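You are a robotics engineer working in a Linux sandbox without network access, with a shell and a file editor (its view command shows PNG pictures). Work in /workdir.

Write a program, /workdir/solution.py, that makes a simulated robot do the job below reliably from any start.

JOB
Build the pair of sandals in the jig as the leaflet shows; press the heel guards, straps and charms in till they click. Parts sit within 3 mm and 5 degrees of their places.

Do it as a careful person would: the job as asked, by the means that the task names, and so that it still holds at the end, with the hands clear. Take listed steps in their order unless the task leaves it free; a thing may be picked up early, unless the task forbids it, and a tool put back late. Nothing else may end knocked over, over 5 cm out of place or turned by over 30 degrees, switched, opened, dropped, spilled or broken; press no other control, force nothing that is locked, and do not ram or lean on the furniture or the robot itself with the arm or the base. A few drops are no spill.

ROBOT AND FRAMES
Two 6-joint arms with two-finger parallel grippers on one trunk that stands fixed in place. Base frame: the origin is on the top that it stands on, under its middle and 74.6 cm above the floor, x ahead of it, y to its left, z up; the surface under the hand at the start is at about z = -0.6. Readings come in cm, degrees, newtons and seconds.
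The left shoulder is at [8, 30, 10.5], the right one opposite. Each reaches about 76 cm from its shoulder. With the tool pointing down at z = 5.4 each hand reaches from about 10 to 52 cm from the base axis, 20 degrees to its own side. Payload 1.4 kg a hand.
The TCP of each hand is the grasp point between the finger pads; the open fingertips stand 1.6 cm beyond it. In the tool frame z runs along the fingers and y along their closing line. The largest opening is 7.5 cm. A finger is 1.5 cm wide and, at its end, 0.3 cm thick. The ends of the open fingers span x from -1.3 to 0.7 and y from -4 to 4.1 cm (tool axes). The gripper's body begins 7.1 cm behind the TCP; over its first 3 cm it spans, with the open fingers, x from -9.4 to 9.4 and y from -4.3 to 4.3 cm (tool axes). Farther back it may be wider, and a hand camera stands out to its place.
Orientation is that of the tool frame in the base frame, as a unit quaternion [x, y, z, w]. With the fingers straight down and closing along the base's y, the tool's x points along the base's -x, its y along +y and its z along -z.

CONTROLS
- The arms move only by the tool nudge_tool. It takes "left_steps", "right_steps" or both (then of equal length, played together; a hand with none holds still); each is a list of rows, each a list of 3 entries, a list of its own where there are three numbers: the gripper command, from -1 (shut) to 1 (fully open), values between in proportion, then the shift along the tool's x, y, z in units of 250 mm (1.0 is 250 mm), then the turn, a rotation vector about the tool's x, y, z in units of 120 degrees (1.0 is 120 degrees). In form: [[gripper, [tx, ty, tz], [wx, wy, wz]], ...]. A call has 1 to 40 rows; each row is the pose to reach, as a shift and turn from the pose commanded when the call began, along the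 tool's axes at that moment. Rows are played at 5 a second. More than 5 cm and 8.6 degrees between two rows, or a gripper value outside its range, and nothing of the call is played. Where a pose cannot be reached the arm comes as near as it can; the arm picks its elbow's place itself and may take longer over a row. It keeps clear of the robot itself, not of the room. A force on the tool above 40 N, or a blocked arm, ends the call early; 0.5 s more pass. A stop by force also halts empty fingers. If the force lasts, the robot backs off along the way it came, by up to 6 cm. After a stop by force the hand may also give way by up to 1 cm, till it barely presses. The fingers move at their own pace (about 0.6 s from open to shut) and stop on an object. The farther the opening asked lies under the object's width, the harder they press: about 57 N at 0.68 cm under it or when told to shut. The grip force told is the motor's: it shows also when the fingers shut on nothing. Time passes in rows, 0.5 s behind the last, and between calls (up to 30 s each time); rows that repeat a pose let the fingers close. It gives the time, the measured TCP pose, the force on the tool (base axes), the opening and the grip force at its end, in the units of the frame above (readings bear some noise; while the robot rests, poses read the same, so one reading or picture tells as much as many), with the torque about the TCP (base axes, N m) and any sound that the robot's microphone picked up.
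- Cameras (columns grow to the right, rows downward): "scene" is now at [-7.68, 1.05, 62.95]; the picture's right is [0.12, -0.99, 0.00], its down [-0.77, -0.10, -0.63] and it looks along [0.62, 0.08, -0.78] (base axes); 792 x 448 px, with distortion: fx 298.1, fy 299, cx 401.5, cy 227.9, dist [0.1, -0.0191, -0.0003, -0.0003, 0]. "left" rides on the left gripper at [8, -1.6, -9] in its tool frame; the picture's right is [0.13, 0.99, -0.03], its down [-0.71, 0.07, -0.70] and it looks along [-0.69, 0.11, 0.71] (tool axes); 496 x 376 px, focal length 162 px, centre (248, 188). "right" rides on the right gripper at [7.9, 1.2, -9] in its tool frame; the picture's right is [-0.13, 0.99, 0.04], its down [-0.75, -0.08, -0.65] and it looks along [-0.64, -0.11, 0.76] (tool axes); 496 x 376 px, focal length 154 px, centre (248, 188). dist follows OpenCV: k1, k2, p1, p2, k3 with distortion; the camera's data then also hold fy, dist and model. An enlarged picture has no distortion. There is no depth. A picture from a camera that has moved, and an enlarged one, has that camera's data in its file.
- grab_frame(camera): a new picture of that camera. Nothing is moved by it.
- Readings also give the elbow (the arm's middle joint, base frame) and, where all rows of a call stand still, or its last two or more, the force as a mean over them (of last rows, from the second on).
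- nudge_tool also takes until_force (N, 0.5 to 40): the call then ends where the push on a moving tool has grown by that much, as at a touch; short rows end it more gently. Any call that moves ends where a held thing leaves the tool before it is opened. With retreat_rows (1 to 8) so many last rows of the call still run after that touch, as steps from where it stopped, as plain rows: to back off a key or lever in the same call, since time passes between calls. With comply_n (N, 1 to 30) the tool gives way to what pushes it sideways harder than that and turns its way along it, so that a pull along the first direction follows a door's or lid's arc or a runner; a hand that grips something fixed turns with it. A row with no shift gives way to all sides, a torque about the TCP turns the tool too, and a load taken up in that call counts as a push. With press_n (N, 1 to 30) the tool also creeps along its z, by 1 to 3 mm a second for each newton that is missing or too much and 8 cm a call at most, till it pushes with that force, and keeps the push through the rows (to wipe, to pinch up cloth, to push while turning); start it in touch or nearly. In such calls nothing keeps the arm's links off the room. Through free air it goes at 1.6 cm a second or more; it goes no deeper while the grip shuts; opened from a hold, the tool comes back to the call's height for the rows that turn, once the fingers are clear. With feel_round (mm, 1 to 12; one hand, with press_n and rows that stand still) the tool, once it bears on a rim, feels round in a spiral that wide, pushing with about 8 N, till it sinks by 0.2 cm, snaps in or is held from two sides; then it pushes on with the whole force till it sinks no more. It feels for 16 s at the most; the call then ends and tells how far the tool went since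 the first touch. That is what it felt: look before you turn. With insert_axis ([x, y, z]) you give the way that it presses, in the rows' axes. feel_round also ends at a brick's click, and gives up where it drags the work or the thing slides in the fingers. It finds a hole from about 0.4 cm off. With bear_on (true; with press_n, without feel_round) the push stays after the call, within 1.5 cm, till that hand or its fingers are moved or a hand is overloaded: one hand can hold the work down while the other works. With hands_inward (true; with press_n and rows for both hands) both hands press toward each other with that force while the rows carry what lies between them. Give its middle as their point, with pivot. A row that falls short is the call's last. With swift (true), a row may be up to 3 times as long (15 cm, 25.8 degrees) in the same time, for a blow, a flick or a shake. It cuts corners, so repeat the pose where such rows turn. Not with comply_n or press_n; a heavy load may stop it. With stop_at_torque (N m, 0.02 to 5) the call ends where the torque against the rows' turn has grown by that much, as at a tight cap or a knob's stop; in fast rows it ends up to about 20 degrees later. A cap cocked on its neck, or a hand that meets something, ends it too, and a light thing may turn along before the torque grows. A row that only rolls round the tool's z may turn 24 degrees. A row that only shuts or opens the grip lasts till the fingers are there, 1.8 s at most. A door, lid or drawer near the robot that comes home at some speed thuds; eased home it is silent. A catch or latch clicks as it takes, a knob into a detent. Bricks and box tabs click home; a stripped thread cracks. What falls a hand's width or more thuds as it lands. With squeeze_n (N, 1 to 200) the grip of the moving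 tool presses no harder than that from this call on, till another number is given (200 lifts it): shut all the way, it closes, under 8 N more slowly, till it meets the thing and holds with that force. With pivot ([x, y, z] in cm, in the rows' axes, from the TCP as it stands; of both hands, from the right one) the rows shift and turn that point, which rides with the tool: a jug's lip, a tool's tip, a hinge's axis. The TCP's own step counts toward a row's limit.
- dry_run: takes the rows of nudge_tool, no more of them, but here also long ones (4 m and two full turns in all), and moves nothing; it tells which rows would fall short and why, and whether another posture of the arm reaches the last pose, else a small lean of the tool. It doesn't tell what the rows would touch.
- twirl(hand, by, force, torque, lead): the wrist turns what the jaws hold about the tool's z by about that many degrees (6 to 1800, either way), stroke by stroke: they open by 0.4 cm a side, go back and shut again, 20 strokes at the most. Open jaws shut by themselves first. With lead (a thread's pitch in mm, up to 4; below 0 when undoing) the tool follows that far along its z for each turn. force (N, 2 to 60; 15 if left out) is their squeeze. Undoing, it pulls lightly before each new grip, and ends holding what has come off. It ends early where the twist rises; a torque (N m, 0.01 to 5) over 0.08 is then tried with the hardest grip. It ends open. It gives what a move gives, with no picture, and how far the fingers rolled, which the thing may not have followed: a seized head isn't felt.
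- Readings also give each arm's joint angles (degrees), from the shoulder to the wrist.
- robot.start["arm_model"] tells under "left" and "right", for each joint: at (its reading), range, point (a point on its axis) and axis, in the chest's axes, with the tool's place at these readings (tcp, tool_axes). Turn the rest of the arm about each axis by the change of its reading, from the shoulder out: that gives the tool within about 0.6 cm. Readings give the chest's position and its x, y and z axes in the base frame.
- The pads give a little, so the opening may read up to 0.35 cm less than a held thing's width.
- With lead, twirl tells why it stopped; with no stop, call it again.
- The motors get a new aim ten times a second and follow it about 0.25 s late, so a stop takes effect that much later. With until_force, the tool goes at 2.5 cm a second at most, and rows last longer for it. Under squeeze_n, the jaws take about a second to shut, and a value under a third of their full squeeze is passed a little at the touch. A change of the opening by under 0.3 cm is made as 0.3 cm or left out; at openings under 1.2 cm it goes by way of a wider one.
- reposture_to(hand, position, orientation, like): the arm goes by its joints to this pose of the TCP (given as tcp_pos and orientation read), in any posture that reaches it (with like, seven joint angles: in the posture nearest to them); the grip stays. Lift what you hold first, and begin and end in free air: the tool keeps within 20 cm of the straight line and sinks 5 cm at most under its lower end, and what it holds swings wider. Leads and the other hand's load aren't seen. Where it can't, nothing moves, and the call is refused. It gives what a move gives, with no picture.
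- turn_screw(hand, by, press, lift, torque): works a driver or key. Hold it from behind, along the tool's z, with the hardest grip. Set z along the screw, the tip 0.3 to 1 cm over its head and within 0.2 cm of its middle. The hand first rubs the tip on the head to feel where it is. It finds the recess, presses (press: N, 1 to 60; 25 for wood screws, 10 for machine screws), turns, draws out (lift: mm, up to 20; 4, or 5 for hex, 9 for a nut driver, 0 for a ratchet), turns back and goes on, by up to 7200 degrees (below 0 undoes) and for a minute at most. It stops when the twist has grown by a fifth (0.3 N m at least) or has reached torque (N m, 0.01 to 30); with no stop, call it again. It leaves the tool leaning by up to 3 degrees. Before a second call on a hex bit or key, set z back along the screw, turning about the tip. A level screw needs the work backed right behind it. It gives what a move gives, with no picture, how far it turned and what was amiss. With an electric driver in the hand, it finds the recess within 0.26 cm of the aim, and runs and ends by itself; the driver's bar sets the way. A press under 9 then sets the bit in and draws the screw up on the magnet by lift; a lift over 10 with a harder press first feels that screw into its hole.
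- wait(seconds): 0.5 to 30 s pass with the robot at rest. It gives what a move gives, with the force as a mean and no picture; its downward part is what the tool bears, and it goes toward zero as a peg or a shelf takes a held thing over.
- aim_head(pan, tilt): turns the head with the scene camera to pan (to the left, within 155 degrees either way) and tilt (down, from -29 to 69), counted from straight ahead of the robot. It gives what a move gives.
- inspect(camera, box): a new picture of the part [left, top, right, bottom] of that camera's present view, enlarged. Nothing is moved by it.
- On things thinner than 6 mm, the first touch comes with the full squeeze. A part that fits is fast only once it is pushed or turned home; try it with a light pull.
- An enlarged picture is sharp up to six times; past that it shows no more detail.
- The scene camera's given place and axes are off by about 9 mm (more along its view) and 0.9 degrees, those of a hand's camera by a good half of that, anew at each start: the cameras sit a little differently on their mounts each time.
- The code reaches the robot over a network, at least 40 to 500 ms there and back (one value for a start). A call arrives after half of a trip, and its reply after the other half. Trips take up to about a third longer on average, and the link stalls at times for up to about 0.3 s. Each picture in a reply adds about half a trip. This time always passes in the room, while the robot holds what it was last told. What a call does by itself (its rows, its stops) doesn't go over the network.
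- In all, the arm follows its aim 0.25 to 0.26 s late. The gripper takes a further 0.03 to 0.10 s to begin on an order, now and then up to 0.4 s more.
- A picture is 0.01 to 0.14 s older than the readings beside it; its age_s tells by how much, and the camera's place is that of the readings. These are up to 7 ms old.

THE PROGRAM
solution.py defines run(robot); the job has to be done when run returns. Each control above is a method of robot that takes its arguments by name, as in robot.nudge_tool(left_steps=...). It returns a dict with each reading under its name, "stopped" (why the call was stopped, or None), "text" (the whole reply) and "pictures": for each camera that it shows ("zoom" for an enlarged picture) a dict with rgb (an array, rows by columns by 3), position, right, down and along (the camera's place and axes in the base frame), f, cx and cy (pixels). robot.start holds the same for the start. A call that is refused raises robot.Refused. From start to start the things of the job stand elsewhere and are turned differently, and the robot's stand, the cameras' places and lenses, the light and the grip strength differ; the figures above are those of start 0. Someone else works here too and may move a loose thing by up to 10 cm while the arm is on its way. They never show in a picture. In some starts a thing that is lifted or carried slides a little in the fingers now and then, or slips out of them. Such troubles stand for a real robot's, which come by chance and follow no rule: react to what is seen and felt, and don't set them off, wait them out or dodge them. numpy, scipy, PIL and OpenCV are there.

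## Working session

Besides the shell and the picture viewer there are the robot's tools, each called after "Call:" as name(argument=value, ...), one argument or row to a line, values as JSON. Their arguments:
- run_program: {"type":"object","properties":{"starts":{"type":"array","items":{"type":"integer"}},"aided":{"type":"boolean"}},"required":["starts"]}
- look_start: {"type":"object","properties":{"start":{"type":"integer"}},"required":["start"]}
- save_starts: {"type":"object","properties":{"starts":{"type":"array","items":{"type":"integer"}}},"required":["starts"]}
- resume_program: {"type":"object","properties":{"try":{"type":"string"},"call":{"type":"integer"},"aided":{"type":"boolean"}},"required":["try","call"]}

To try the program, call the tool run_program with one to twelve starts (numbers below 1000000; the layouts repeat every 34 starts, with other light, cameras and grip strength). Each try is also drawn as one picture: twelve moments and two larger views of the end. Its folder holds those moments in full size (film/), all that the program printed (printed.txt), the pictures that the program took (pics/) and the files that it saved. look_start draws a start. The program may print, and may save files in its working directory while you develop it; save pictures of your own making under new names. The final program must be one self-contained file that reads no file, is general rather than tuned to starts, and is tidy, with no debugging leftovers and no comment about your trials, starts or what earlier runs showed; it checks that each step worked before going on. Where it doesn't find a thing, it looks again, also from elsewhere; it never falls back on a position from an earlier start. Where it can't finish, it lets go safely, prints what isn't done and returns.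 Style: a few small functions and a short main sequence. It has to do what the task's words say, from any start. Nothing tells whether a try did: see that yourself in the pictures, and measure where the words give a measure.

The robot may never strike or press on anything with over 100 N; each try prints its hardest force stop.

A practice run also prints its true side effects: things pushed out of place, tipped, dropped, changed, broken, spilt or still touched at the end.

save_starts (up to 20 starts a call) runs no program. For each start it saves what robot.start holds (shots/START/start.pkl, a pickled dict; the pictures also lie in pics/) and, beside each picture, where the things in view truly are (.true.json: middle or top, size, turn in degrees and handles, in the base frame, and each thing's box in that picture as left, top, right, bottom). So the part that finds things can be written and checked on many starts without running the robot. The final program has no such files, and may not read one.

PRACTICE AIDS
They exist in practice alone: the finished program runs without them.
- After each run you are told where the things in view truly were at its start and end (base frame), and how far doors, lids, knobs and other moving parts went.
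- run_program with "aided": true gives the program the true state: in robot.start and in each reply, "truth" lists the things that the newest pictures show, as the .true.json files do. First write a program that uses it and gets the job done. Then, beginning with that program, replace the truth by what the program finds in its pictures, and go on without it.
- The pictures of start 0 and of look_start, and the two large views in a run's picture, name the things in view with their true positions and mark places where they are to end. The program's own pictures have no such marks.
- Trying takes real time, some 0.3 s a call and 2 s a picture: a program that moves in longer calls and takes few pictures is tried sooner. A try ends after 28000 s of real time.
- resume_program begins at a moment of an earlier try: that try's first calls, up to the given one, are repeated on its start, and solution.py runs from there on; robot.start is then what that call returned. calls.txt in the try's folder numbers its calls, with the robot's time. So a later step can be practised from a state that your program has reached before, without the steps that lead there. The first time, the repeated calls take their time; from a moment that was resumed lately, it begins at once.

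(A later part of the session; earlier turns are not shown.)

```bash
cd /workdir && cat src/9_*.py
```

```text
# ------------------------------------------------------------------ looking

def refit(bench, arm, thing, spread, guesses=None, axes=np.eye(3), mesh=None):
    """Takes a picture and fits a thing whose pose is nearly known: the pose and the share of edges that match."""
    guesses, mesh = np.array(guesses or [thing.T]), mesh or thing.mesh
    middles, blockers = move(guesses, mesh.middle), bench.blockers(arm, thing)
    view = arm.view(middles.mean(0), mesh.size + 1.5 + np.ptp(middles[:, 2]))
    per_cm = view.focal[0] / norm(middles[0] - view.T[:3, 3])
    scales = np.geomspace(max(3, per_cm * spread[0] / 3), max(1, per_cm * .035), 4)[[0, 1, 2, 3, 3]]
    fits = [fit(mesh, guess, [view], spread, blockers, scales, axes) for guess in guesses]
    while len(fits) < 8 and max(share for _, share in fits) < .55:
        start = nudged(guesses[0], np.kron(np.eye(2), axes) @ RANDOM.normal(0, spread))
        fits.append(fit(mesh, guesses[0], [view], spread, blockers, scales, axes, start))
    T, share = max(fits, key=lambda found: found[1])
    if len(guesses) == 1:  # a small thing's size tells little of its distance
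        sight = unit(move(T, mesh.middle) - view.T[:3, 3])
        off, way = np.array([move(T, mesh.middle) - middles[0], sight]) @ axes / spread[:3]
        T = pose(-sight * (off @ way) / (way @ way + (mesh.size / .3) ** 2)) @ T
    log('  refit', thing.name, share, gap(guesses[0], T)); snap(view, thing, T, blockers, None if mesh is thing.mesh else (arm.grasp, min(1, (arm.width + .03) / arm.span)))  # DEV
    return T, share


def locate(bench, arm, host):
    """Where this hand's camera sees a thing that should stand still."""
    fits = [refit(bench, arm, host, (.15, .15, .12, .6, .6, 1))]
    if fits[0][1] < .5:
        fits.append(refit(bench, arm, host, (.45, .45, .25, 1, 1, 1.5)))
    T, share = max(fits, key=lambda found: found[1])
    if share < .27 and host.host:
        for part in bench.parts:
            part.placed &= part.kind != 'sole' or part not in (host, host.host)
        raise Trouble('the %s has left its place' % host.name)
    return T if share > .42 else host.T


def nearest_seat(part):
    return part.look_alike(part.seats[0], part.T)


def misfit(part):
    """How far a part is from its seat: sideways, upward at its worst corner, and turned about the vertical."""
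    seat, hull = nearest_seat(part), part.mesh.hull
    off = gap(seat @ pose(part.mesh.middle), part.T @ pose(part.mesh.middle))
    return norm(off[:2]), (move(part.T, hull) - move(seat, hull))[:, 2].max(), abs(off[5]) * (len(part.symmetry) < 20)


def in_its_host(part):
    return part.host is not None and part.host.placed and misfit(part)[0] < 1.5 and misfit(part)[1] > -1


def find_in_seat(bench, arm, part):
    """Looks whether a part stands in its seat, at whatever depth."""
    seen = locate(bench, arm, part.host) @ inv(part.host.T)
    guesses = [lift(height) @ seen @ nearest_seat(part) for height in np.arange(0, part.entry + .4, .25)]
    T, share = refit(bench, arm, part, (.15, .15, .2, 5, 5, 6), guesses)
    if share > .5:
        part.T, part.seen_closely = inv(seen) @ T, True
    return share > .5


def possible_poses(part, slanting):
    """Sets of poses that a part may have near its supposed place, at rest or leaning on something, each with how unlikely it is."""
    if part.outlines:
        turns = turn('z', heading(part.T) + np.array([-4, -2, 0, 2, 4, 176, 178, 180, 182, 184]))
        slants = pose(R=spin(np.array(list(itertools.product((-8, 0, 8), (-20, 0, 20), [0])) if slanting else [(0, 0, 0)], float)))
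        return [(pose(part.middle) @ (turns[:, None] @ slants).reshape(-1, 4, 4) @ pose(-part.mesh.middle), 0)]
    if slanting:
        turns = Rotation.from_quat(RANDOM.normal(size=(4, 40 + 160 // len(part.symmetry), 4)).reshape(-1, 4)).as_matrix()
        return [(poses, 0) for poses in np.split(pose(part.middle) @ pose(R=turns) @ pose(-part.mesh.middle), 4)]
    others = [(part.poses_at(part.middle, 12, [rest]), .1 * np.exp(-steadiness(part.mesh, rest) / 4)) for rest in part.rests]
    return [(part.T[None], 0), *others]


def recognise(bench, arm, part):
    """Searches a close picture for a part that may lie any way round near its supposed place."""
    if part.kind != 'charm' and in_its_host(part) and find_in_seat(bench, arm, part):
        return True
    reach, enough = 1.2 if part.outlines else 2, .49 if 'cloud' in part.name else .56
    view, fingers = arm.view(part.middle, part.mesh.size + 2 * reach), move(arm.tool, finger_triangles(arm.width))
    twins = [other for other in bench.loose() if other.kind == part.kind and part.outlines] or [part]
    heights, options = bench.heights(part), []
    for slanting in (False, True):
        spread = (1, 1, .3, 1, 1, 10) if part.outlines and not slanting else (1, 1, 1, 8, 8, 15)
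        for one, (poses, doubt) in itertools.product(twins, possible_poses(part, slanting)):
            score, T, share = best_pose(one, poses, view, reach, spread, 2 + 3 // len(part.rests), fingers)
            adrift = abs(hover(one, T, heights)) * (not in_its_host(part))
            worth = score - doubt - .08 * slanting - np.interp(adrift, (.25, .9), (0, .15))
            options.append((worth, max(score, min(share - .08, score + .15)) - .05 * slanting, T, one))
        _, score, T, found = max(options, key=lambda option: option[0])
        log(' recognise', part.name, '->', found.name, score, gap(part.T, T), 'tilt', tilt(T), 'low', move(T, part.mesh.hull)[:, 2].min(), 'SLANT' * slanting); snap(view, found, T)  # DEV
        if not .2 < score < enough + .1 * (part.carried and bench.jig.distance_to(part.outline) < 0):
            break
    if score > enough:
        T, part.T = found.look_alike(T, part.T), found.T
        bench.confirm(found, T)
    return score > enough and found is part


def examine(bench, part):
    """Looks at a part, and at what lies close to it, with a hand's camera."""
    if part.T is None:
        bench.find(part)
    for _ in range(3):
        for _, sight, q, arm in bench.viewpoints(part.middle, part.mesh.size, part.sights[-2:])[:1]:
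            part.sights.append(sight)
            with contextlib.suppress(Trouble):
                bench.go(arm, q, WIDEST)
                if recognise(bench, arm, part):
                    return [recognise(bench, arm, other) for other in bench.neighbours(part, 3) if not other.seen_closely]
    part.lose()
    raise Trouble('the %s is not where it was seen' % part.name)


# ------------------------------------------------------------------ taking and placing

def check_hold(bench, arm):
    """Measures how the part sits in the hand, where it may have turned or slid."""
    part = arm.load
    part.T = arm.tool @ inv(arm.grasp)
    mesh = part.mesh if part.kind == 'charm' else part.mesh.squashed(arm.grasp, min(1, (arm.width + .03) / arm.span))
    T, share = refit(bench, arm, part, (.15, .06, .15, 2, 4, 4), None, arm.tool[:3, :3], mesh)
    if share < .6:
        pinch = arm.tool @ lift(TIP - .5)
        swung = pinch @ turn('y', np.arange(-30, 31, 15)) @ inv(pinch) @ part.T
        guesses = [T @ turn('z', angle) for T in swung for angle in (range(-45, 46, 15) if part.kind == 'charm' else [0])]
        wider = refit(bench, arm, part, (.4, .1, .4, 6, 10, 10), guesses, arm.tool[:3, :3], mesh)
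        T, share = wider if wider[1] > share else (T, share)
    if share < .5 or arm.width < .4 * arm.span:
        raise Trouble('the %s does not sit in the hand as it should' % part.name)
    part.T, arm.grasp = T, inv(T) @ arm.tool


def feel_beside(bench, arm, part, T):
    """Touches the surface beside a part, if the fingers get there from the pose: how much higher it is than thought."""
    room, level = bench.room(part), move(part.T, part.mesh.hull)[:, 2].min()
    points = move(T, np.vstack([finger_points(arm.width), BODY]))
    lowest = points[points[:, 2].argmin()]
    flat = room.headroom(room.wide, points) > lowest[2] - level - .05 and Room.chart.lookup(room.fine, lowest) > level - .1
    return arm.touch_down(T, level) - level if flat and lowest[2] < level + 1.2 else np.inf


def approach(bench, arm, part, grasp, opening):
    """Brings the hand over the part and takes a last look at it from there. Returns the part's pose."""
    above, supposed = lift(HANDLING[part.kind].rise) @ part.T @ grasp, part.T
    bench.go(arm, arm.joints(above), opening)
    arm.glide(above, 4)
    T, share = refit(bench, arm, part, (.25, .25, .15, 2, 2, 5))
    if share > .58:
        return T
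    if recognise(bench, arm, part) and (abs(gap(supposed, part.T)) < (1, 1, .5, 12, 12, 12)).all():
        return part.T
    part.seen_closely = False
    raise Trouble('the %s has moved' % part.name)


def close_in(bench, part, plan):
    """Brings the open fingers round the part, feeling for the height of a small one. Returns the part's pose."""
    arm = plan.arm
    T = approach(bench, arm, part, plan.grasp, plan.opening)
    arm.glide(lift(HANDLING[part.kind].rise - .6) @ T @ plan.grasp, 3)
    higher = feel_beside(bench, arm, part, T @ plan.grasp) if part.mesh.size < 5 else np.inf
    log('  felt', higher)  # DEV
    if abs(higher) < .55:
        felt = lift(part.middle[2] + higher - move(T, part.mesh.middle)[2]) @ T
        T, share = refit(bench, arm, part, (.3, .3, .04, 2, 2, 5), [felt])
        if share < .48:
            part.seen_closely = False
            raise Trouble('the %s has moved' % part.name)
    arm.settle(T @ plan.grasp, .1 if part.kind == 'charm' else .13)
    return T


def take(bench, part, plan):
    arm, handling = plan.arm, HANDLING[part.kind]
    part.failed_holds.append((arm.side, plan.grasp))
    part.T = T = close_in(bench, part, plan)
    tool, inside = arm.tool, in_its_host(part)
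    if part.kind == 'guard':  # held tighter, it springs from the fingers or is too narrow for its slot
        arm.grip(plan.width + .25)
        arm.grip(plan.width - (.14 if plan.place.is_seat else .45 if inside else .3))
    else:
        arm.grip(0, handling.squeeze)
    log(' gripped', part.name, 'width', arm.width, 'of', plan.width, 'force', arm.reply[arm.side + '_gripper_force'], gap(tool, arm.tool))  # DEV
    arm.load, arm.grasp, arm.span = part, inv(T) @ tool, plan.width
    part.seen_closely, part.carried, part.presses, part.sights = False, True, 0, []
    arm.grasp = arm.grasp @ pose((0, (inv(arm.grasp) @ plan.grasp)[1, 3], 0))
    if not (.5 if part.kind == 'strap' else .8) * plan.width - .35 < arm.width < plan.width + .3:
        let_go(arm, plan.opening, handling.rise)
        raise Trouble('the fingers missed the %s' % part.name)
    arm.glide(lift(handling.rise) @ tool, 2)
    if inside and part.host is not bench.jig:
        leave_behind(bench, arm, part.host, tool)
    check_hold(bench, arm)


def leave_behind(bench, arm, host, start):
    """Makes sure that a part has come out of its host; if the host has come along, puts both back."""
    try:
        locate(bench, arm, host)
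    except Trouble:
        arm.glide(start, 4, .3)
        let_go(arm, arm.span + 1, 3)
        raise


def let_go(arm, opening, rise):
    if arm.load:
        arm.load.T = arm.tool @ inv(arm.grasp)
    arm.load = None
    arm.grip(opening)
    arm.rise(rise)


def press(arm, T, point, force):
    """Presses down harder and harder, and eases off again. Tells whether anything clicked."""
    reached = 0
    for level in np.linspace(0, force, int(force // 7) + 2)[1:]:
        if not arm.clicked:
            try:
                arm.push(T, point, np.r_[np.linspace(reached, level, 4)[1:], level, level])
            except Trouble:  # the jolt of a click may stop the arm
                return arm.clicked
            reached = level
            log('  push', level, arm.reply[arm.side + '_contact_force'], gap(T, arm.tool))  # DEV
    arm.push(T, point, np.r_[np.linspace(reached, 0, int(reached // 4) + 2)[1:], 0, 0])
    return arm.clicked


def enter(bench, arm, host, seat):
    """Lowers the held part into the opening of its host, stirring if it catches. Returns the seat's pose."""
    part, target = arm.load, host.T @ seat
    for _ in range(4):
        arm.glide(lift(part.entry + .55) @ target @ arm.grasp, 6)
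        check_hold(bench, arm)
        target = locate(bench, arm, host) @ seat
        rim = lift(part.entry) @ target @ arm.grasp
        corners = move(inv(arm.grasp), part.mesh.hull[move(target, part.mesh.hull)[:, 2].argsort()[:40]])
        arm.settle(lift(.25) @ rim, .09, corners)
        arm.glide(lift(-.5) @ rim, 6, .2)
        for reach in (.12, .22, 0):
            depth = (move(rim, corners) - move(arm.tool, corners))[:, 2].mean()
            log('  depth', depth, gap(rim, arm.tool))  # DEV
            if depth > min(.25, move(rim, finger_points(arm.width))[:, 2].min() - move(rim, corners)[:, 2].min() - .15):
                return target
            if reach:
                arm.stir(lift(-depth) @ rim, move(rim, corners).mean(0), reach, 32 * reach / part.mesh.size * (part.kind != 'charm'))
    raise Trouble('the %s does not go into the %s' % (part.name, host.name))


def hook_in(bench, arm, host, seat):
    """Sets a heel guard's back behind the footbed and rights it, which guides it into its slot. Returns the seat's pose."""
    part, target = arm.load, host.T @ seat
    for other in bench.parts:  # the footbed may shift meanwhile, and will be checked again
        other.placed &= other.kind != 'footbed' or other.host is not host
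    leans = np.array([14., 10, 7, 3, 0])
    postures = arm.joints(tipped_back(part, target, -.3, .6, leans) @ arm.grasp)
    lean = leans[np.argmax(arm_is_clear(arm, postures, bench.room(), .3) | (leans == 0))]
    for _ in range(3):
        arm.glide(tipped_back(part, target, -.3, .6, lean) @ arm.grasp, 6)
        check_hold(bench, arm)
        target = locate(bench, arm, host) @ seat
        foot = part.mesh.hull[move(target, part.mesh.hull)[:, 2] < move(target, part.mesh.middle)[2]]
        arm.settle(tipped_back(part, target, -.3, .3, lean) @ arm.grasp, .09, move(inv(arm.grasp), foot))
        for step in (.15, .08, lean), (.1, -.45, lean), (.03, -.6, 0):
            arm.glide(tipped_back(part, target, *step) @ arm.grasp, 6, .3)
        check_hold(bench, arm)
        depth = part.entry - (move(part.T, foot) - move(target, foot))[:, 2].max()
        log('  depth', depth, gap(target, part.T))  # DEV
        if depth > .2 and norm(gap(target, part.T)[3:]) < 12:
            return target
        arm.rise(1)
    raise Trouble('the %s does not go into the %s' % (part.name, host.name))


def put(bench, plan):
    """Carries the held part to its place, as squarely as the hand can hold it there, and lets go of it."""
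    arm, part, (host, T, *_) = plan.arm, plan.arm.load, plan.place
    handling, leans = HANDLING[part.kind], np.arange(-12., 13, 2)
    poses = leaning(T, arm.grasp[:3, 1], leans)
    costs = workable(arm, lift(plan.place.short + .15) @ poses, present_hold(arm), abs(leans)[:, None], bench.room(), handling.rise - .5)[:, 0]
    lean = leans[np.minimum(costs, 99 + abs(leans)).argmin()] * (len(part.rests) > 1)
    log(' put', part.name, host and host.name, costs.min(), 'lean', lean, 'grasp off', gap(np.eye(4), inv(plan.grasp) @ arm.grasp))  # DEV
    entry = 0 if host is None else part.entry
    target = leaning(T, arm.grasp[:3, 1], lean)
    bench.go(arm, arm.joints(lift(min(handling.rise, entry + 1.5)) @ target @ arm.grasp))
    if host is None:
        with contextlib.suppress(Trouble):
            check_hold(bench, arm)
        arm.glide(lift(-.1 - move(target, part.mesh.hull)[:, 2].min()) @ target @ arm.grasp, 8, .4)
    else:
        target = (hook_in if part.kind == 'guard' else enter)(bench, arm, host, inv(host.T) @ target)
        goal = lift(max(0, handling.short - .2)) @ target @ arm.grasp
        arm.glide(goal, 3, .3)
        if plan.place.is_seat and not handling.short:
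            force = handling.force if tilt(goal) > 155 and part.kind == 'charm' else 6
            part.clicked = press(arm, goal, move(target, (*part.mesh.middle[:2], 0)), force)
    narrow = host is not None and part.kind == 'cushion'  # opened wider, the fingers wedge in the sole's recess
    let_go(arm, arm.span + .3 if narrow else max(plan.opening, arm.width + .6), handling.rise)
    part.T = T
    return arm


def press_on_top(bench, part, shift):
    """Presses a part home with the fingertips, which first work it sideways by the shift."""
    y, opening, ways = {'guard': (-1.45, 3.5, [0]), 'strap': (.6, 0, [0, 90]), 'charm': (0, 0, [60, 90, 120])}.get(part.kind, (0, 0, [0, 90]))
    top = move(part.T, (0, y, 0))
    top[2] = move(part.T, part.mesh.hull)[:, 2].max() - .5 * (part.kind == 'sole')
    grasps = make_grasps([((0, 0, 0), way, opening, way / 90) for way in ways], np.arange(-35., 36, 5), [(.07, 0, 0)], (0,))
    grasps = grasps._replace(cost=grasps.cost + 30 * (1 + grasps.pose[:, 2, 2]))
    costs = [workable(arm, lift(.6) @ pose([top]), grasps, grasps.cost[None] + (arm is not bench.active), bench.room(), 1)[0] for arm in bench.arms]
    if not np.isfinite(costs).any():
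        raise Trouble('no hand gets at the %s' % part.name)
    which, k = np.unravel_index(np.argmin(costs), np.shape(costs))
    tips = move(grasps.pose[k], finger_points(opening))
    arm, T = bench.arms[which], pose(top - tips[tips[:, 2] < tips[:, 2].min() + .06].mean(0)) @ grasps.pose[k]
    bench.go(arm, arm.joints(lift(1.5) @ T), opening)
    if part.kind == 'charm':
        T = locate(bench, arm, part.host) @ inv(part.host.T) @ T
    arm.settle(lift(.4) @ T, .12)
    arm.glide(lift(-.1) @ T, 2, .2)
    T = pose((*shift[:2], -.1)) @ T
    if HANDLING[part.kind].force < 10:
        arm.stir(lift(-.2) @ T, top, .2, 2)
    part.clicked |= press(arm, T, top, HANDLING[part.kind].force)
    arm.rise(2)


# ------------------------------------------------------------------ the job

def carry(bench, part, plan):
    log(' direct' if plan.place.is_seat else ' aside', part.name, plan.arm.side, plan.cost, plan.place.host and plan.place.host.kind, plan.place.T[:2, 3], 'tilt', tilt(part.T), tilt(plan.place.T), 'tool', 180 - tilt(part.T @ plan.grasp), 180 - tilt(plan.place.T @ plan.grasp), 'pad', move(inv(plan.grasp), part.mesh.centre_of_mass)[::2], 'w', plan.width, plan.opening)  # DEV
    take(bench, part, plan)
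    arm, part.failed_holds = put(bench, plan), []
    if plan.place.is_seat and find_in_seat(bench, arm, part):
        make_fast(bench, part)


def slide(bench, part):
    """Slides a part a little way with the shut fingers, if that can be done."""
    if not part.seen_closely:
        examine(bench, part)
    plan = best_slide(bench, part)
    if plan:
        arm, T, step, gain = plan
        log(' shove', part.name, arm.side, part.middle, step, 180 - tilt(T), 'side', T[2, 1], 'axis', abs(unit(step) @ part.T[:3, 2]))  # DEV
        before = part.middle
        T = pose((move(approach(bench, arm, part, inv(part.T) @ T, 0), part.mesh.middle) - before) * (1, 1, 0)) @ T
        level = move(T, finger_points(0))[:, 2].min() - .35
        arm.settle(T, .2)
        T = lift(np.clip(arm.touch_down(T, level) - level, -.3, .3) - .2) @ T
        arm.glide(T, 2)
        arm.glide(pose(step) @ T, 2, .3)
        arm.glide(pose(step - .5 * unit(step) + (0, 0, .2)) @ T, 2)
        arm.rise(HANDLING[part.kind].rise)
        part.T, part.seen_closely = pose(gain) @ part.T, False
        return True


def lay_down(bench, part):
    """Carries a part to a free place on the table, if that can be done."""
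    if not part.seen_closely:
        examine(bench, part)
    room = bench.room(part)
    for plan in moves(bench.arms, part, table_places(part, bench.arms, room), room)[:1]:
        carry(bench, part, plan)
        return True


def set_aside(bench, part):
    """Moves a part to where there is more room; if no hand gets at it, a neighbour goes first."""
    near, further = bench.neighbours(part, 2), bench.neighbours(part, 13)
    ways = (lay_down, [part, *near]), (slide, [part]), (lay_down, further), (slide, further)
    if not any(way(bench, (bench.lying_on(one) or [one])[0]) for way, parts in ways for one in parts):
        raise Trouble('no hand gets at the %s' % part.name)


def near_seat(part):
    """Whether a part lies so well in its seat that pressing will bring it home."""
    aside, high, turned = misfit(part)
    limit = part.entry + (-.1 if part.kind in ('guard', 'strap') else .4)
    limit -= (HANDLING[part.kind].force < 10 and part.presses > 2) * (limit - .28)
    return aside < .5 and -1 < high < limit and turned < (3.2 if part.kind == 'charm' else 12) and not (part.turned_over and tilt(part.T) > 90)


def turn_over(part):
    """A heel guard's ends look alike, but only one of them clicks: notes that it stands on the wrong one."""
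    log(' turn_over')  # DEV
    part.T, part.turned_over, part.presses = part.look_alike(part.T, part.T @ part.symmetry[int(tilt(part.T) < 90)]), True, 0


def make_fast(bench, part):
    """Presses on a part that lies in its seat, till it is home."""
    for pressed in range(3):
        aside, high, turned = misfit(part)
        log(' misfit', part.name, aside, high, turned, 'clicked', part.clicked)  # DEV
        if part.clicked or (HANDLING[part.kind].force < 10 and aside < .25 and high < .28 and turned < 4.5):
            part.T, part.placed = nearest_seat(part), True
            return
        if not near_seat(part):
            break
        if part.kind == 'guard' and (pressed and high < .5 or part.presses > 4):
            return turn_over(part)
        press_on_top(bench, part, gap(part.T, nearest_seat(part)))
        part.presses += 1
        examine(bench, part)
    raise Trouble('the %s is not in its seat' % part.name)


def advance(bench, part):
    """Takes the next step that brings the part to its seat."""
    examine(bench, part)
    if near_seat(part):
        return make_fast(bench, part)
    for other in bench.in_the_way(part):
        return set_aside(bench, other)
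    plan = next_move(bench, part)
    return carry(bench, part, plan) if plan else set_aside(bench, part)


def free_hand(bench, arm):
    """Lays down what a hand still holds, on a free place if it can, or notes that it is lost."""
    part, room = arm.load, bench.room()
    part.T = arm.tool @ inv(arm.grasp)
    if arm.width < .1 or arm.reply[arm.side + '_gripper_force'] < .25:
        arm.load = None
        return part.lose()
    for plan in moves([arm], part, table_places(part, [arm], room), room)[:2]:
        with contextlib.suppress(Trouble):
            return put(bench, plan) if arm.load else None
    points = np.vstack([move(inv(arm.grasp), part.mesh.points), BODY, finger_points(arm.width)])
    with contextlib.suppress(Trouble):
        arm.glide(lift(-max(room.headroom(room.fine, move(arm.tool, points)), 0)) @ arm.tool, 3)
    let_go(arm, arm.width + .8, 2.5)


def next_step(bench, parts):
    """What to do next, and to which part. All parts must be accounted for, since a stray one may lie in another's way."""
    for part in parts:
        if part.T is None or part.kind == 'charm' and not part.confirmed:
            return examine, part
    return advance, next(part for part in parts if not part.placed)


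def attempt(bench, step, part):
    """Takes a step, and tidies up after a mishap. Returns what went wrong, if anything did."""
    try:
        step(bench, part)
    except MISHAPS as trouble:
        log('TROUBLE', part.name, trouble if isinstance(trouble, Trouble) else 'CRASH ' + __import__('traceback').format_exc())  # DEV
        if bench.active.load:
            with contextlib.suppress(*MISHAPS):
                free_hand(bench, bench.active)
        return trouble


def build(bench):
    tries, trouble = Counter(), None
    while not all(part.placed for part in bench.parts):
        step, part = next_step(bench, bench.parts)
        tries[part] += 1 + 2 * (part.T is None)
        if tries[part] > 30:
            raise Trouble(trouble or 'the %s does not go into its place' % part.name)
        trouble = attempt(bench, step, part)


def run(robot):
    bench = None
    try:
        bench = Bench(robot)
        bench.prepare()
        build(bench)
    except (robot.Refused, *MISHAPS) as why:
        left = ', '.join(part.name for part in bench.parts if not part.placed) if bench else 'all parts'
        print('Stopped: %s. Not fitted: %s.' % (why, left))
    for arm in bench.arms if bench else []:
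        with contextlib.suppress(robot.Refused, *MISHAPS):
            if arm.load:
                free_hand(bench, arm)
            park(arm, bench.room())
```

```bash
cd /workdir && cat src/8_*.py
```

```text
# ------------------------------------------------------------------ choosing grasps

# By kind: squeeze (N), force that presses it home (N), height of the approach, how far short of its seat it is let go
Handling = namedtuple('Handling', 'squeeze force rise short')
HANDLING = {'sole': Handling(14, 6, 2.4, 0), 'cushion': Handling(9, 6, 1.8, .5), 'footbed': Handling(10, 6, 1.8, .27),
            'guard': Handling(6, 34, 3.4, .5), 'strap': Handling(6, 34, 2.4, .4), 'charm': Handling(200, 34, 2.2, 0)}
# Where on the pads a part may sit: x in the tool's frame, distance from the tip, cost
PADS = [(.07, .75, 0), (.07, .42, .2), (.07, .28, .5), (.4, .23, 1), (-.3, .23, 1)]
DEEP_PADS = [(.07, 1.5, 0), (.07, 1.1, .7)]
Grasps = namedtuple('Grasps', 'pose width opening cost')
Place = namedtuple('Place', 'host T cost short is_seat', defaults=(0, 0, False))
Move = namedtuple('Move', 'cost arm grasp width opening place')


def opposite_sides(outline, z, step):
    """Pinches across an outline that will not slip."""
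    for angle in np.arange(0, 180, step):
        R = turn('z', angle)[:2, :2]
        along, aside = (outline @ R).T
        a, b = aside[along > along.max() - .03], aside[along < along.min() + .03]
        skew = max(a.min() - b.max(), b.min() - a.max(), 0) / np.ptp(along)
        if skew < .4:
            centre = R @ ((along.max() + along.min()) / 2, (a.mean() + b.mean()) / 2)
            yield (*centre, z), angle, np.ptp(along), 8 * skew + .7 * (max(np.ptp(a), np.ptp(b)) < .25 * np.ptp(along)) + np.ptp(along) / 2


def pinches(part):
    """Where the fingers may close on a part: the point between them, their direction about z, the width and a cost."""
    top, outline = part.mesh.hull[:, 2].max(), part.mesh.hull[:, :2]
    if part.kind == 'charm':
        heights = (.47, .6 if tilt(part.T) < 135 else .27)
        return [(*pinch, cost + extra) for z, extra in zip(heights, (0, .7)) for *pinch, cost in opposite_sides(outline, z, 9)]
    if part.kind == 'cushion':
        return list(opposite_sides(outline, top - .1, 15))
    if part.kind == 'footbed':
        return [((0, y, top - .15), 0, 4.9, abs(y - .5) / 3) for y in (-1, .5, 2, 3.5)]
    if part.kind == 'sole':
        sides = [[np.interp(y, *side[np.argsort(side[:, 1])].T[::-1]) for side in (outline[outline[:, 0] < 0], outline[outline[:, 0] > 0])]
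                 for y in (-1, -2.5, -4)]
        return [(((a + b) / 2, y, -.4), 0, b - a, -y / 4) for y, (a, b) in zip((-1, -2.5, -4), sides)]
    if part.kind == 'guard':
        return [((0, -.44, top / 2 + z), 0, 4.89, abs(z) / 2) for z in (-1.3, -.6, 0, .6, 1.3)]
    return [((0, .3, 2.3), 0, 5.84, 4), ((0, 0, top - 1), 90, 5.6, 0)]


def make_grasps(points, pitches, pads, margins):
    """Poses of the tool in a part's frame."""
    rows = [(pose(point) @ turn('z', angle + flip) @ turn('y', 180 + pitches) @ pose((-x, 0, depth - TIP)),
             width, min(WIDEST, width + 2 * margin), cost + pad_cost + 4 * (margins[0] - margin))
            for (point, angle, width, cost), flip, (x, depth, pad_cost), margin in itertools.product(points, (-90, 90), pads, margins)]
    poses, *others = zip(*rows)
    return Grasps(np.concatenate(poses), *(np.repeat(column, len(pitches)) for column in others))


def grasps_of(part):
    most = 42 if len(part.rests) == 1 else 180
    pitches = np.arange(-most, min(most + 1, 180), 6.)
    if part.kind != 'guard':
        return make_grasps(pinches(part), pitches, PADS[part.kind == 'charm':], (.55, .3))
    across = make_grasps(pinches(part), pitches, DEEP_PADS, (.55, .3))  # it turns out of a shallow pinch
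    along = make_grasps([((-GUARD_HEIGHT / 2, y, x), 0, GUARD_HEIGHT, 3) for x, y in arc(2.35, 205, 335, 3)], pitches, PADS[:1], (.55, .3))
    return Grasps(*map(np.concatenate, zip(across, along._replace(pose=turn('y', 90) @ along.pose))))


def selected(grasps, which):
    return Grasps(*(column[which] for column in grasps))


def workable(arm, places, grasps, costs, room, rise, enough=np.inf, one_per=None):
    """Adds to the costs, by place and grasp, what it takes to get the hand there; infinite where that cannot be done.

    The cheapest pairs are tried first, till there are enough, and if asked only till there is one per 'place' or 'grasp'.
    """
    downward, sideways = (places[:, 2, :3] @ grasps.pose[:, :3, axis].T for axis in (2, 1))
    pairs = np.argwhere(np.isfinite(costs) & (downward < -.5) & ((abs(sideways) < .35) | (grasps.opening == 0)))
    i, k = pairs[RANDOM.permutation(len(pairs))[:20000]].T
    T, totals = places[i] @ grasps.pose[k], np.full(costs.shape, np.inf)
    q = arm.joints(np.array([T, lift(rise) @ T]))
    slack = arm.leeway(q).min(0)
    cost = costs[i, k] + 4 * (1 + downward[i, k]) + 4 * abs(sideways[i, k]) + (10 - slack).clip(0) / 5
    order, key = np.flatnonzero(slack > 3), {'place': i, 'grasp': k, None: np.arange(len(i))}[one_per]
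    order = order[room.headroom(room.wide, move(T[order], BODY_CORNERS)) > .2]
    order = order[np.argsort(cost[order])]
    while len(order) and enough > 0:
        n = order[:200]
        fingers = move(T[n], finger_points(grasps.opening[k[n]]))
        free = np.minimum(room.headroom(room.fine, fingers), room.headroom(room.wide, move(T[n], BODY)) - .2)
        cost[n] += 4 * (.3 - free).clip(0) + (.3 - room.headroom(room.wide, fingers)).clip(0, .5)
        n = n[free > .04]
        n = n[arm_is_clear(arm, q[:, n], room).all(0)]
        totals[i[n], k[n]] = cost[n]
        order, enough = order[200:][~np.isin(key[order[200:]], key[n])], enough - len(n)
    return totals


def leaning(T, axis, lean):
    """The pose, tipped about one of its own axes."""
    return T @ pose(R=spin(np.multiply.outer(lean, axis)))


def tipped_back(part, seat, ahead, height, lean):
    """A heel guard's pose over its slot, leaning back on its foot."""
    foot = pose(move(seat, part.mesh.middle) + (0, -1, -GUARD_HEIGHT / 2))
    return pose((0, ahead, part.entry + height)) @ foot @ turn('x', lean) @ inv(foot) @ seat


def present_hold(arm):
    return Grasps(arm.grasp[None], np.array([arm.span]), np.array([arm.width + .4]), np.zeros(1))


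def ways_to_take(arm, part, room):
    if arm.load:
        return present_hold(arm)
    T, grasps = part.T, grasps_of(part)
    costs = grasps.cost + norm(T[:3, 3] - arm.base[:3, 3]) / 30
    alike = [norm(angles(inv(hold) @ grasps.pose), axis=1) < 10 for side, hold in part.failed_holds[-8:] if side == arm.side]
    costs += .5 * len(alike) + np.array([0, 3, np.inf])[np.minimum(sum(alike), 2)]
    costs = workable(arm, T[None], grasps, costs[None], room, HANDLING[part.kind].rise)[0]
    return selected(grasps._replace(cost=costs), np.isfinite(costs))


def handling_costs(arm, part, places, grasps, room, **limits):
    """By place and grasp: the cost of holding the part there."""
    _, poses, costs, short, is_seat = map(np.array, zip(*places))
    too_narrow = np.outer(is_seat, abs(grasps.pose[:, 0, 1]) > .7) & (part.kind == 'strap')  # squeezed across, it misses its slots
    costs = np.where(too_narrow, np.inf, costs[:, None] + grasps.cost)
    if part.kind == 'guard' and is_seat.all():
        for lean in (7, 14):
            costs += 4 * np.isinf(workable(arm, tipped_back(part, poses, -.3, .3, lean), grasps, costs, room, .3))
    return workable(arm, pose(np.outer(short, (0, 0, 1))) @ poses, grasps, costs, room, HANDLING[part.kind].rise, **limits)


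def moves(arms, part, places, room):
    """For the places that the part can be taken to: the best move to each, the cheapest first."""
    found = []
    for arm in arms:
        grasps = ways_to_take(arm, part, room)
        if len(grasps.pose) and places:
            costs = handling_costs(arm, part, places, grasps, room, enough=400)
            found += [Move(row[k], arm, grasps.pose[k], grasps.width[k], grasps.opening[k], place)
                      for place, row, k in zip(places, costs, costs.argmin(1)) if np.isfinite(row[k])]
    return sorted(found, key=lambda option: option.cost)


def seat_places(part):
    seats = part.seats[(tilt(part.seats) < 90) | (part.kind == 'guard' and not part.turned_over)]
    return [Place(part.host, T, 0, HANDLING[part.kind].short, True) for T in seats]


def awkwardness(part, poses):
    """How far these poses are turned from the part's seat."""
    between = inv(part.seat @ part.symmetry[:1 if part.turned_over else None])[:, None] @ poses
    turned = np.degrees(np.arccos(((np.trace(between[..., :3, :3], axis1=-2, axis2=-1) - 1) / 2).clip(-1, 1)))
    return (tilt(between) / 15 + turned / 90).min(0)


def table_places(part, arms, room):
    """Free places on the table, in front of the robot, where the part may be laid down."""
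    spots = Chart(TABLE[0] + 10, (TABLE[1, 0] - 10, 20), 4).points().reshape(-1, 3) + (*RANDOM.uniform(-2, 2, 2), 0)
    clearance = Room.chart.lookup(ndimage.distance_transform_edt(room.fine == 0), spots) * Room.chart.step
    reach = np.min([abs(norm((spots - arm.base[:3, 3])[:, :2], axis=1) - 32) for arm in arms], 0)
    costs = reach / 8 + norm(spots, axis=1) / 25 + (11 - clearance).clip(0) / 3
    good = np.flatnonzero((clearance > 3) & (move(inv(arms[0].stand), spots)[:, 0] > 14))
    chosen = good[np.argsort(costs[good] + RANDOM.uniform(0, 1.5, len(good)))[:10]]
    rests = [alike for rest in part.rests for alike in sorted(part.symmetry[:, :3, :3] @ rest, key=part.T[2, :3].dot)[:2]]
    turns = orientations(np.unique(np.round(rests, 6), axis=0), folds(1), 30) @ pose(-part.mesh.middle)
    turns[:, 2, 3] -= move(turns, part.mesh.hull)[..., 2].min(1)
    poses = (pose(spots[chosen])[:, None] @ turns).reshape(-1, 4, 4)
    samples = part.mesh.points[::len(part.mesh.points) // 60] - part.mesh.middle
    footprint = part.mesh.middle + np.vstack([samples * .4, samples + .5 * unit(samples)])
    free = Room.chart.lookup(room.wide, move(poses, footprint)).max(1) == 0
    shaky = [max(0, 12 - steadiness(part.mesh, -T[2, :3])) for T in turns]
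    costs = np.add.outer(costs[chosen], shaky).ravel() + awkwardness(part, poses) + RANDOM.uniform(2, 3, len(poses))
    return [Place(None, T, cost) for T, cost in zip(poses[free], costs[free])]


def hole_places(part):
    """A charm can stand in its hole, turned any way, while the hand takes a new hold."""
    poses = part.seats[0] @ turn('z', np.arange(0, 360, 15))
    return [Place(part.host, T, cost + RANDOM.uniform(), .3) for T, cost in zip(poses, awkwardness(part, poses))]


def slanted(part, place):
    """Ways to let a part go at a slant, from which it sinks onto a place where it lies on its side."""
    along = place.T[:3, 2]
    across = np.cross((0, 0, 1), along)
    for slant in {'charm': [12 * across], 'guard': [42 * across, 90 * along, -90 * along]}.get(part.kind, []):
        T = nudged(place.T @ pose(part.mesh.middle), np.r_[0, 0, 0, slant]) @ pose(-part.mesh.middle)
        if abs(along[2]) < .1:
            yield place._replace(T=lift(-move(T, part.mesh.hull)[:, 2].min()) @ T, cost=place.cost + 3 + norm(slant) / 10)


def stages(arms, part, room):
    """The part's seat, and then the places from which it takes one, two and three moves to get there."""
    goals = seat_places(part)
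    yield goals
    places = table_places(part, arms, room) + (hole_places(part) if part.kind == 'charm' else [])
    grasps = grasps_of(part)
    grasps = selected(grasps, RANDOM.permutation(len(grasps.pose))[:6000])
    for _ in range(3):
        costs = np.full(len(places), np.inf)
        for arm in arms if goals else []:
            onward = handling_costs(arm, part, goals, grasps, room, one_per='grasp').min(0)
            useful = selected(grasps._replace(cost=onward), np.isfinite(onward))
            costs = np.minimum(costs, handling_costs(arm, part, places, useful, room, one_per='place').min(1, initial=np.inf))
        goals = [place._replace(cost=cost) for place, cost in zip(places, costs) if np.isfinite(cost)]
        goals += [other for place in goals for other in slanted(part, place)]
        yield goals


def next_move(bench, part):
    """The first of the fewest moves that take the part to its seat, if there are any."""
    room = bench.room(part)
    if any(len(ways_to_take(arm, part, room).pose) for arm in bench.arms):
        for goals in stages(bench.arms, part, room):
            for plan in moves(bench.arms, part, goals, room):
                return plan


def free_slides(bench, part, room):
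    """Steps by which a part can slide, with costs that are lower the easier it is to get at afterwards."""
    outline, foot = ring(part.outline, 0), move(part.T, part.mesh.hull)[:, 2].min()
    rim = np.linspace(outline, np.roll(outline, 1, 0), 8).reshape(-1, 3) + (0, 0, foot)
    core = rim - .4 * unit(rim - rim.mean(0))
    space = ndimage.distance_transform_edt(room.fine == 0) * Room.chart.step
    for way, length in itertools.product(ring(circle(1, 24), 0), (2, 4.5, 8)):
        end = part.middle + length * way
        overlaps = (Room.chart.lookup(room.fine, core + way * np.linspace(0, length, 14)[:, None, None]) > foot + .1).sum(1)
        if np.diff(overlaps).max() <= 0 and overlaps[-1] == 0:
            reach = min(abs(norm((end - arm.base[:3, 3])[:2]) - 32) for arm in bench.arms)
            yield length * way, 2 * max(reach, 10) - 2 * min(Room.chart.lookup(space, end), 3.5) - length / 2 + RANDOM.uniform(0, 3)


def touch_points(part, way):
    """Where the shut fingertips may start to push a part this way, with costs. A guard on its back rocks if pushed across."""
    corners = move(part.T, part.mesh.hull) - part.middle
    sides = ConvexHull(corners[:, :2]).equations
    *normal, offset = sides[(sides[:, :2] @ way[:2] / sides[:, 2]).argmax()]
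    behind = part.middle - way * offset / (way[:2] @ normal) + (0, 0, corners[:, 2].min())
    cost = part.mesh.size * (1 - (way[:2] @ normal) ** 2) + 16 * (part.kind == 'guard') * np.cross(way, part.T[:3, 2])[2] ** 2
    return [(behind - back * way, cost + 2 * abs(back - 1.2), back) for back in (.7, 1.2, 2, 3)]


def pushes(arm, part, slides, room, without):
    """For each slide that the arm can make, the best way: the cost, the arm, its tool's first pose and step, and the part's step."""
    options = [(point, step + (back - .4) * unit(step), cost + extra) for step, cost in slides for point, extra, back in touch_points(part, unit(step))]
    points, steps, costs = map(np.array, zip(*options))
    outward = np.interp(norm((part.middle - arm.base[:3, 3])[:2]), (8, 20, 40, 60), (-35, 0, 0, 35))
    aside, lean, twist = RANDOM.uniform((-50, outward - 24, -120), (50, outward + 24, 120), (600, 3)).T
    poses = turn('z', aside) @ natural(arm, part.middle, lean, twist) @ pose((-.07, 0, -TIP))
    poses[:, 2, 3] += .35 - move(poses, finger_points(0))[..., 2].min(1)
    grasps = Grasps(poses, *np.zeros((3, len(poses))))
    grasps = selected(grasps, arm.leeway(arm.joints(pose(part.middle) @ poses)) > 0)
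    edge_on = 1 - abs(unit(steps) @ unit(grasps.pose[:, :3, 1] * (1, 1, 0)).T)
    overhang = (-unit(steps) @ grasps.pose[:, :3, 2].T).clip(0)  # fingers that lean over a part press it down
    costs = costs[:, None] + 6 * edge_on + 40 / part.mesh.size * overhang ** 2
    totals = workable(arm, pose(points), grasps, costs, room, HANDLING[part.kind].rise, 3000)
    for share in (1, .5):
        totals[np.isinf(workable(arm, pose(points + share * steps), grasps, totals, without, 1))] = np.inf
    for (gain, _), rows in zip(slides, np.split(np.arange(len(points)), len(slides))):
        if totals[rows].min(initial=np.inf) < np.inf:
            i = rows[totals[rows].min(1).argmin()]
            yield totals[i].min(), arm, pose(points[i]) @ grasps.pose[totals[i].argmin()], steps[i], gain


def best_slide(bench, part):
    """A way to push a part to where it is easier to get at, if possible to where a hand can take it."""
    room, without, moved = bench.room(), bench.room(part), copy.copy(part)
    slides = list(free_slides(bench, part, without))
    ways = sorted((way for arm in bench.arms if slides for way in pushes(arm, part, slides, room, without)), key=lambda way: way[0])
    for way in ways[:12]:
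        moved.T = pose(way[-1]) @ part.T
        if any(len(ways_to_take(arm, moved, without).pose) for arm in bench.arms):
            return way[1:]
    return ways[0][1:] if ways else None
```

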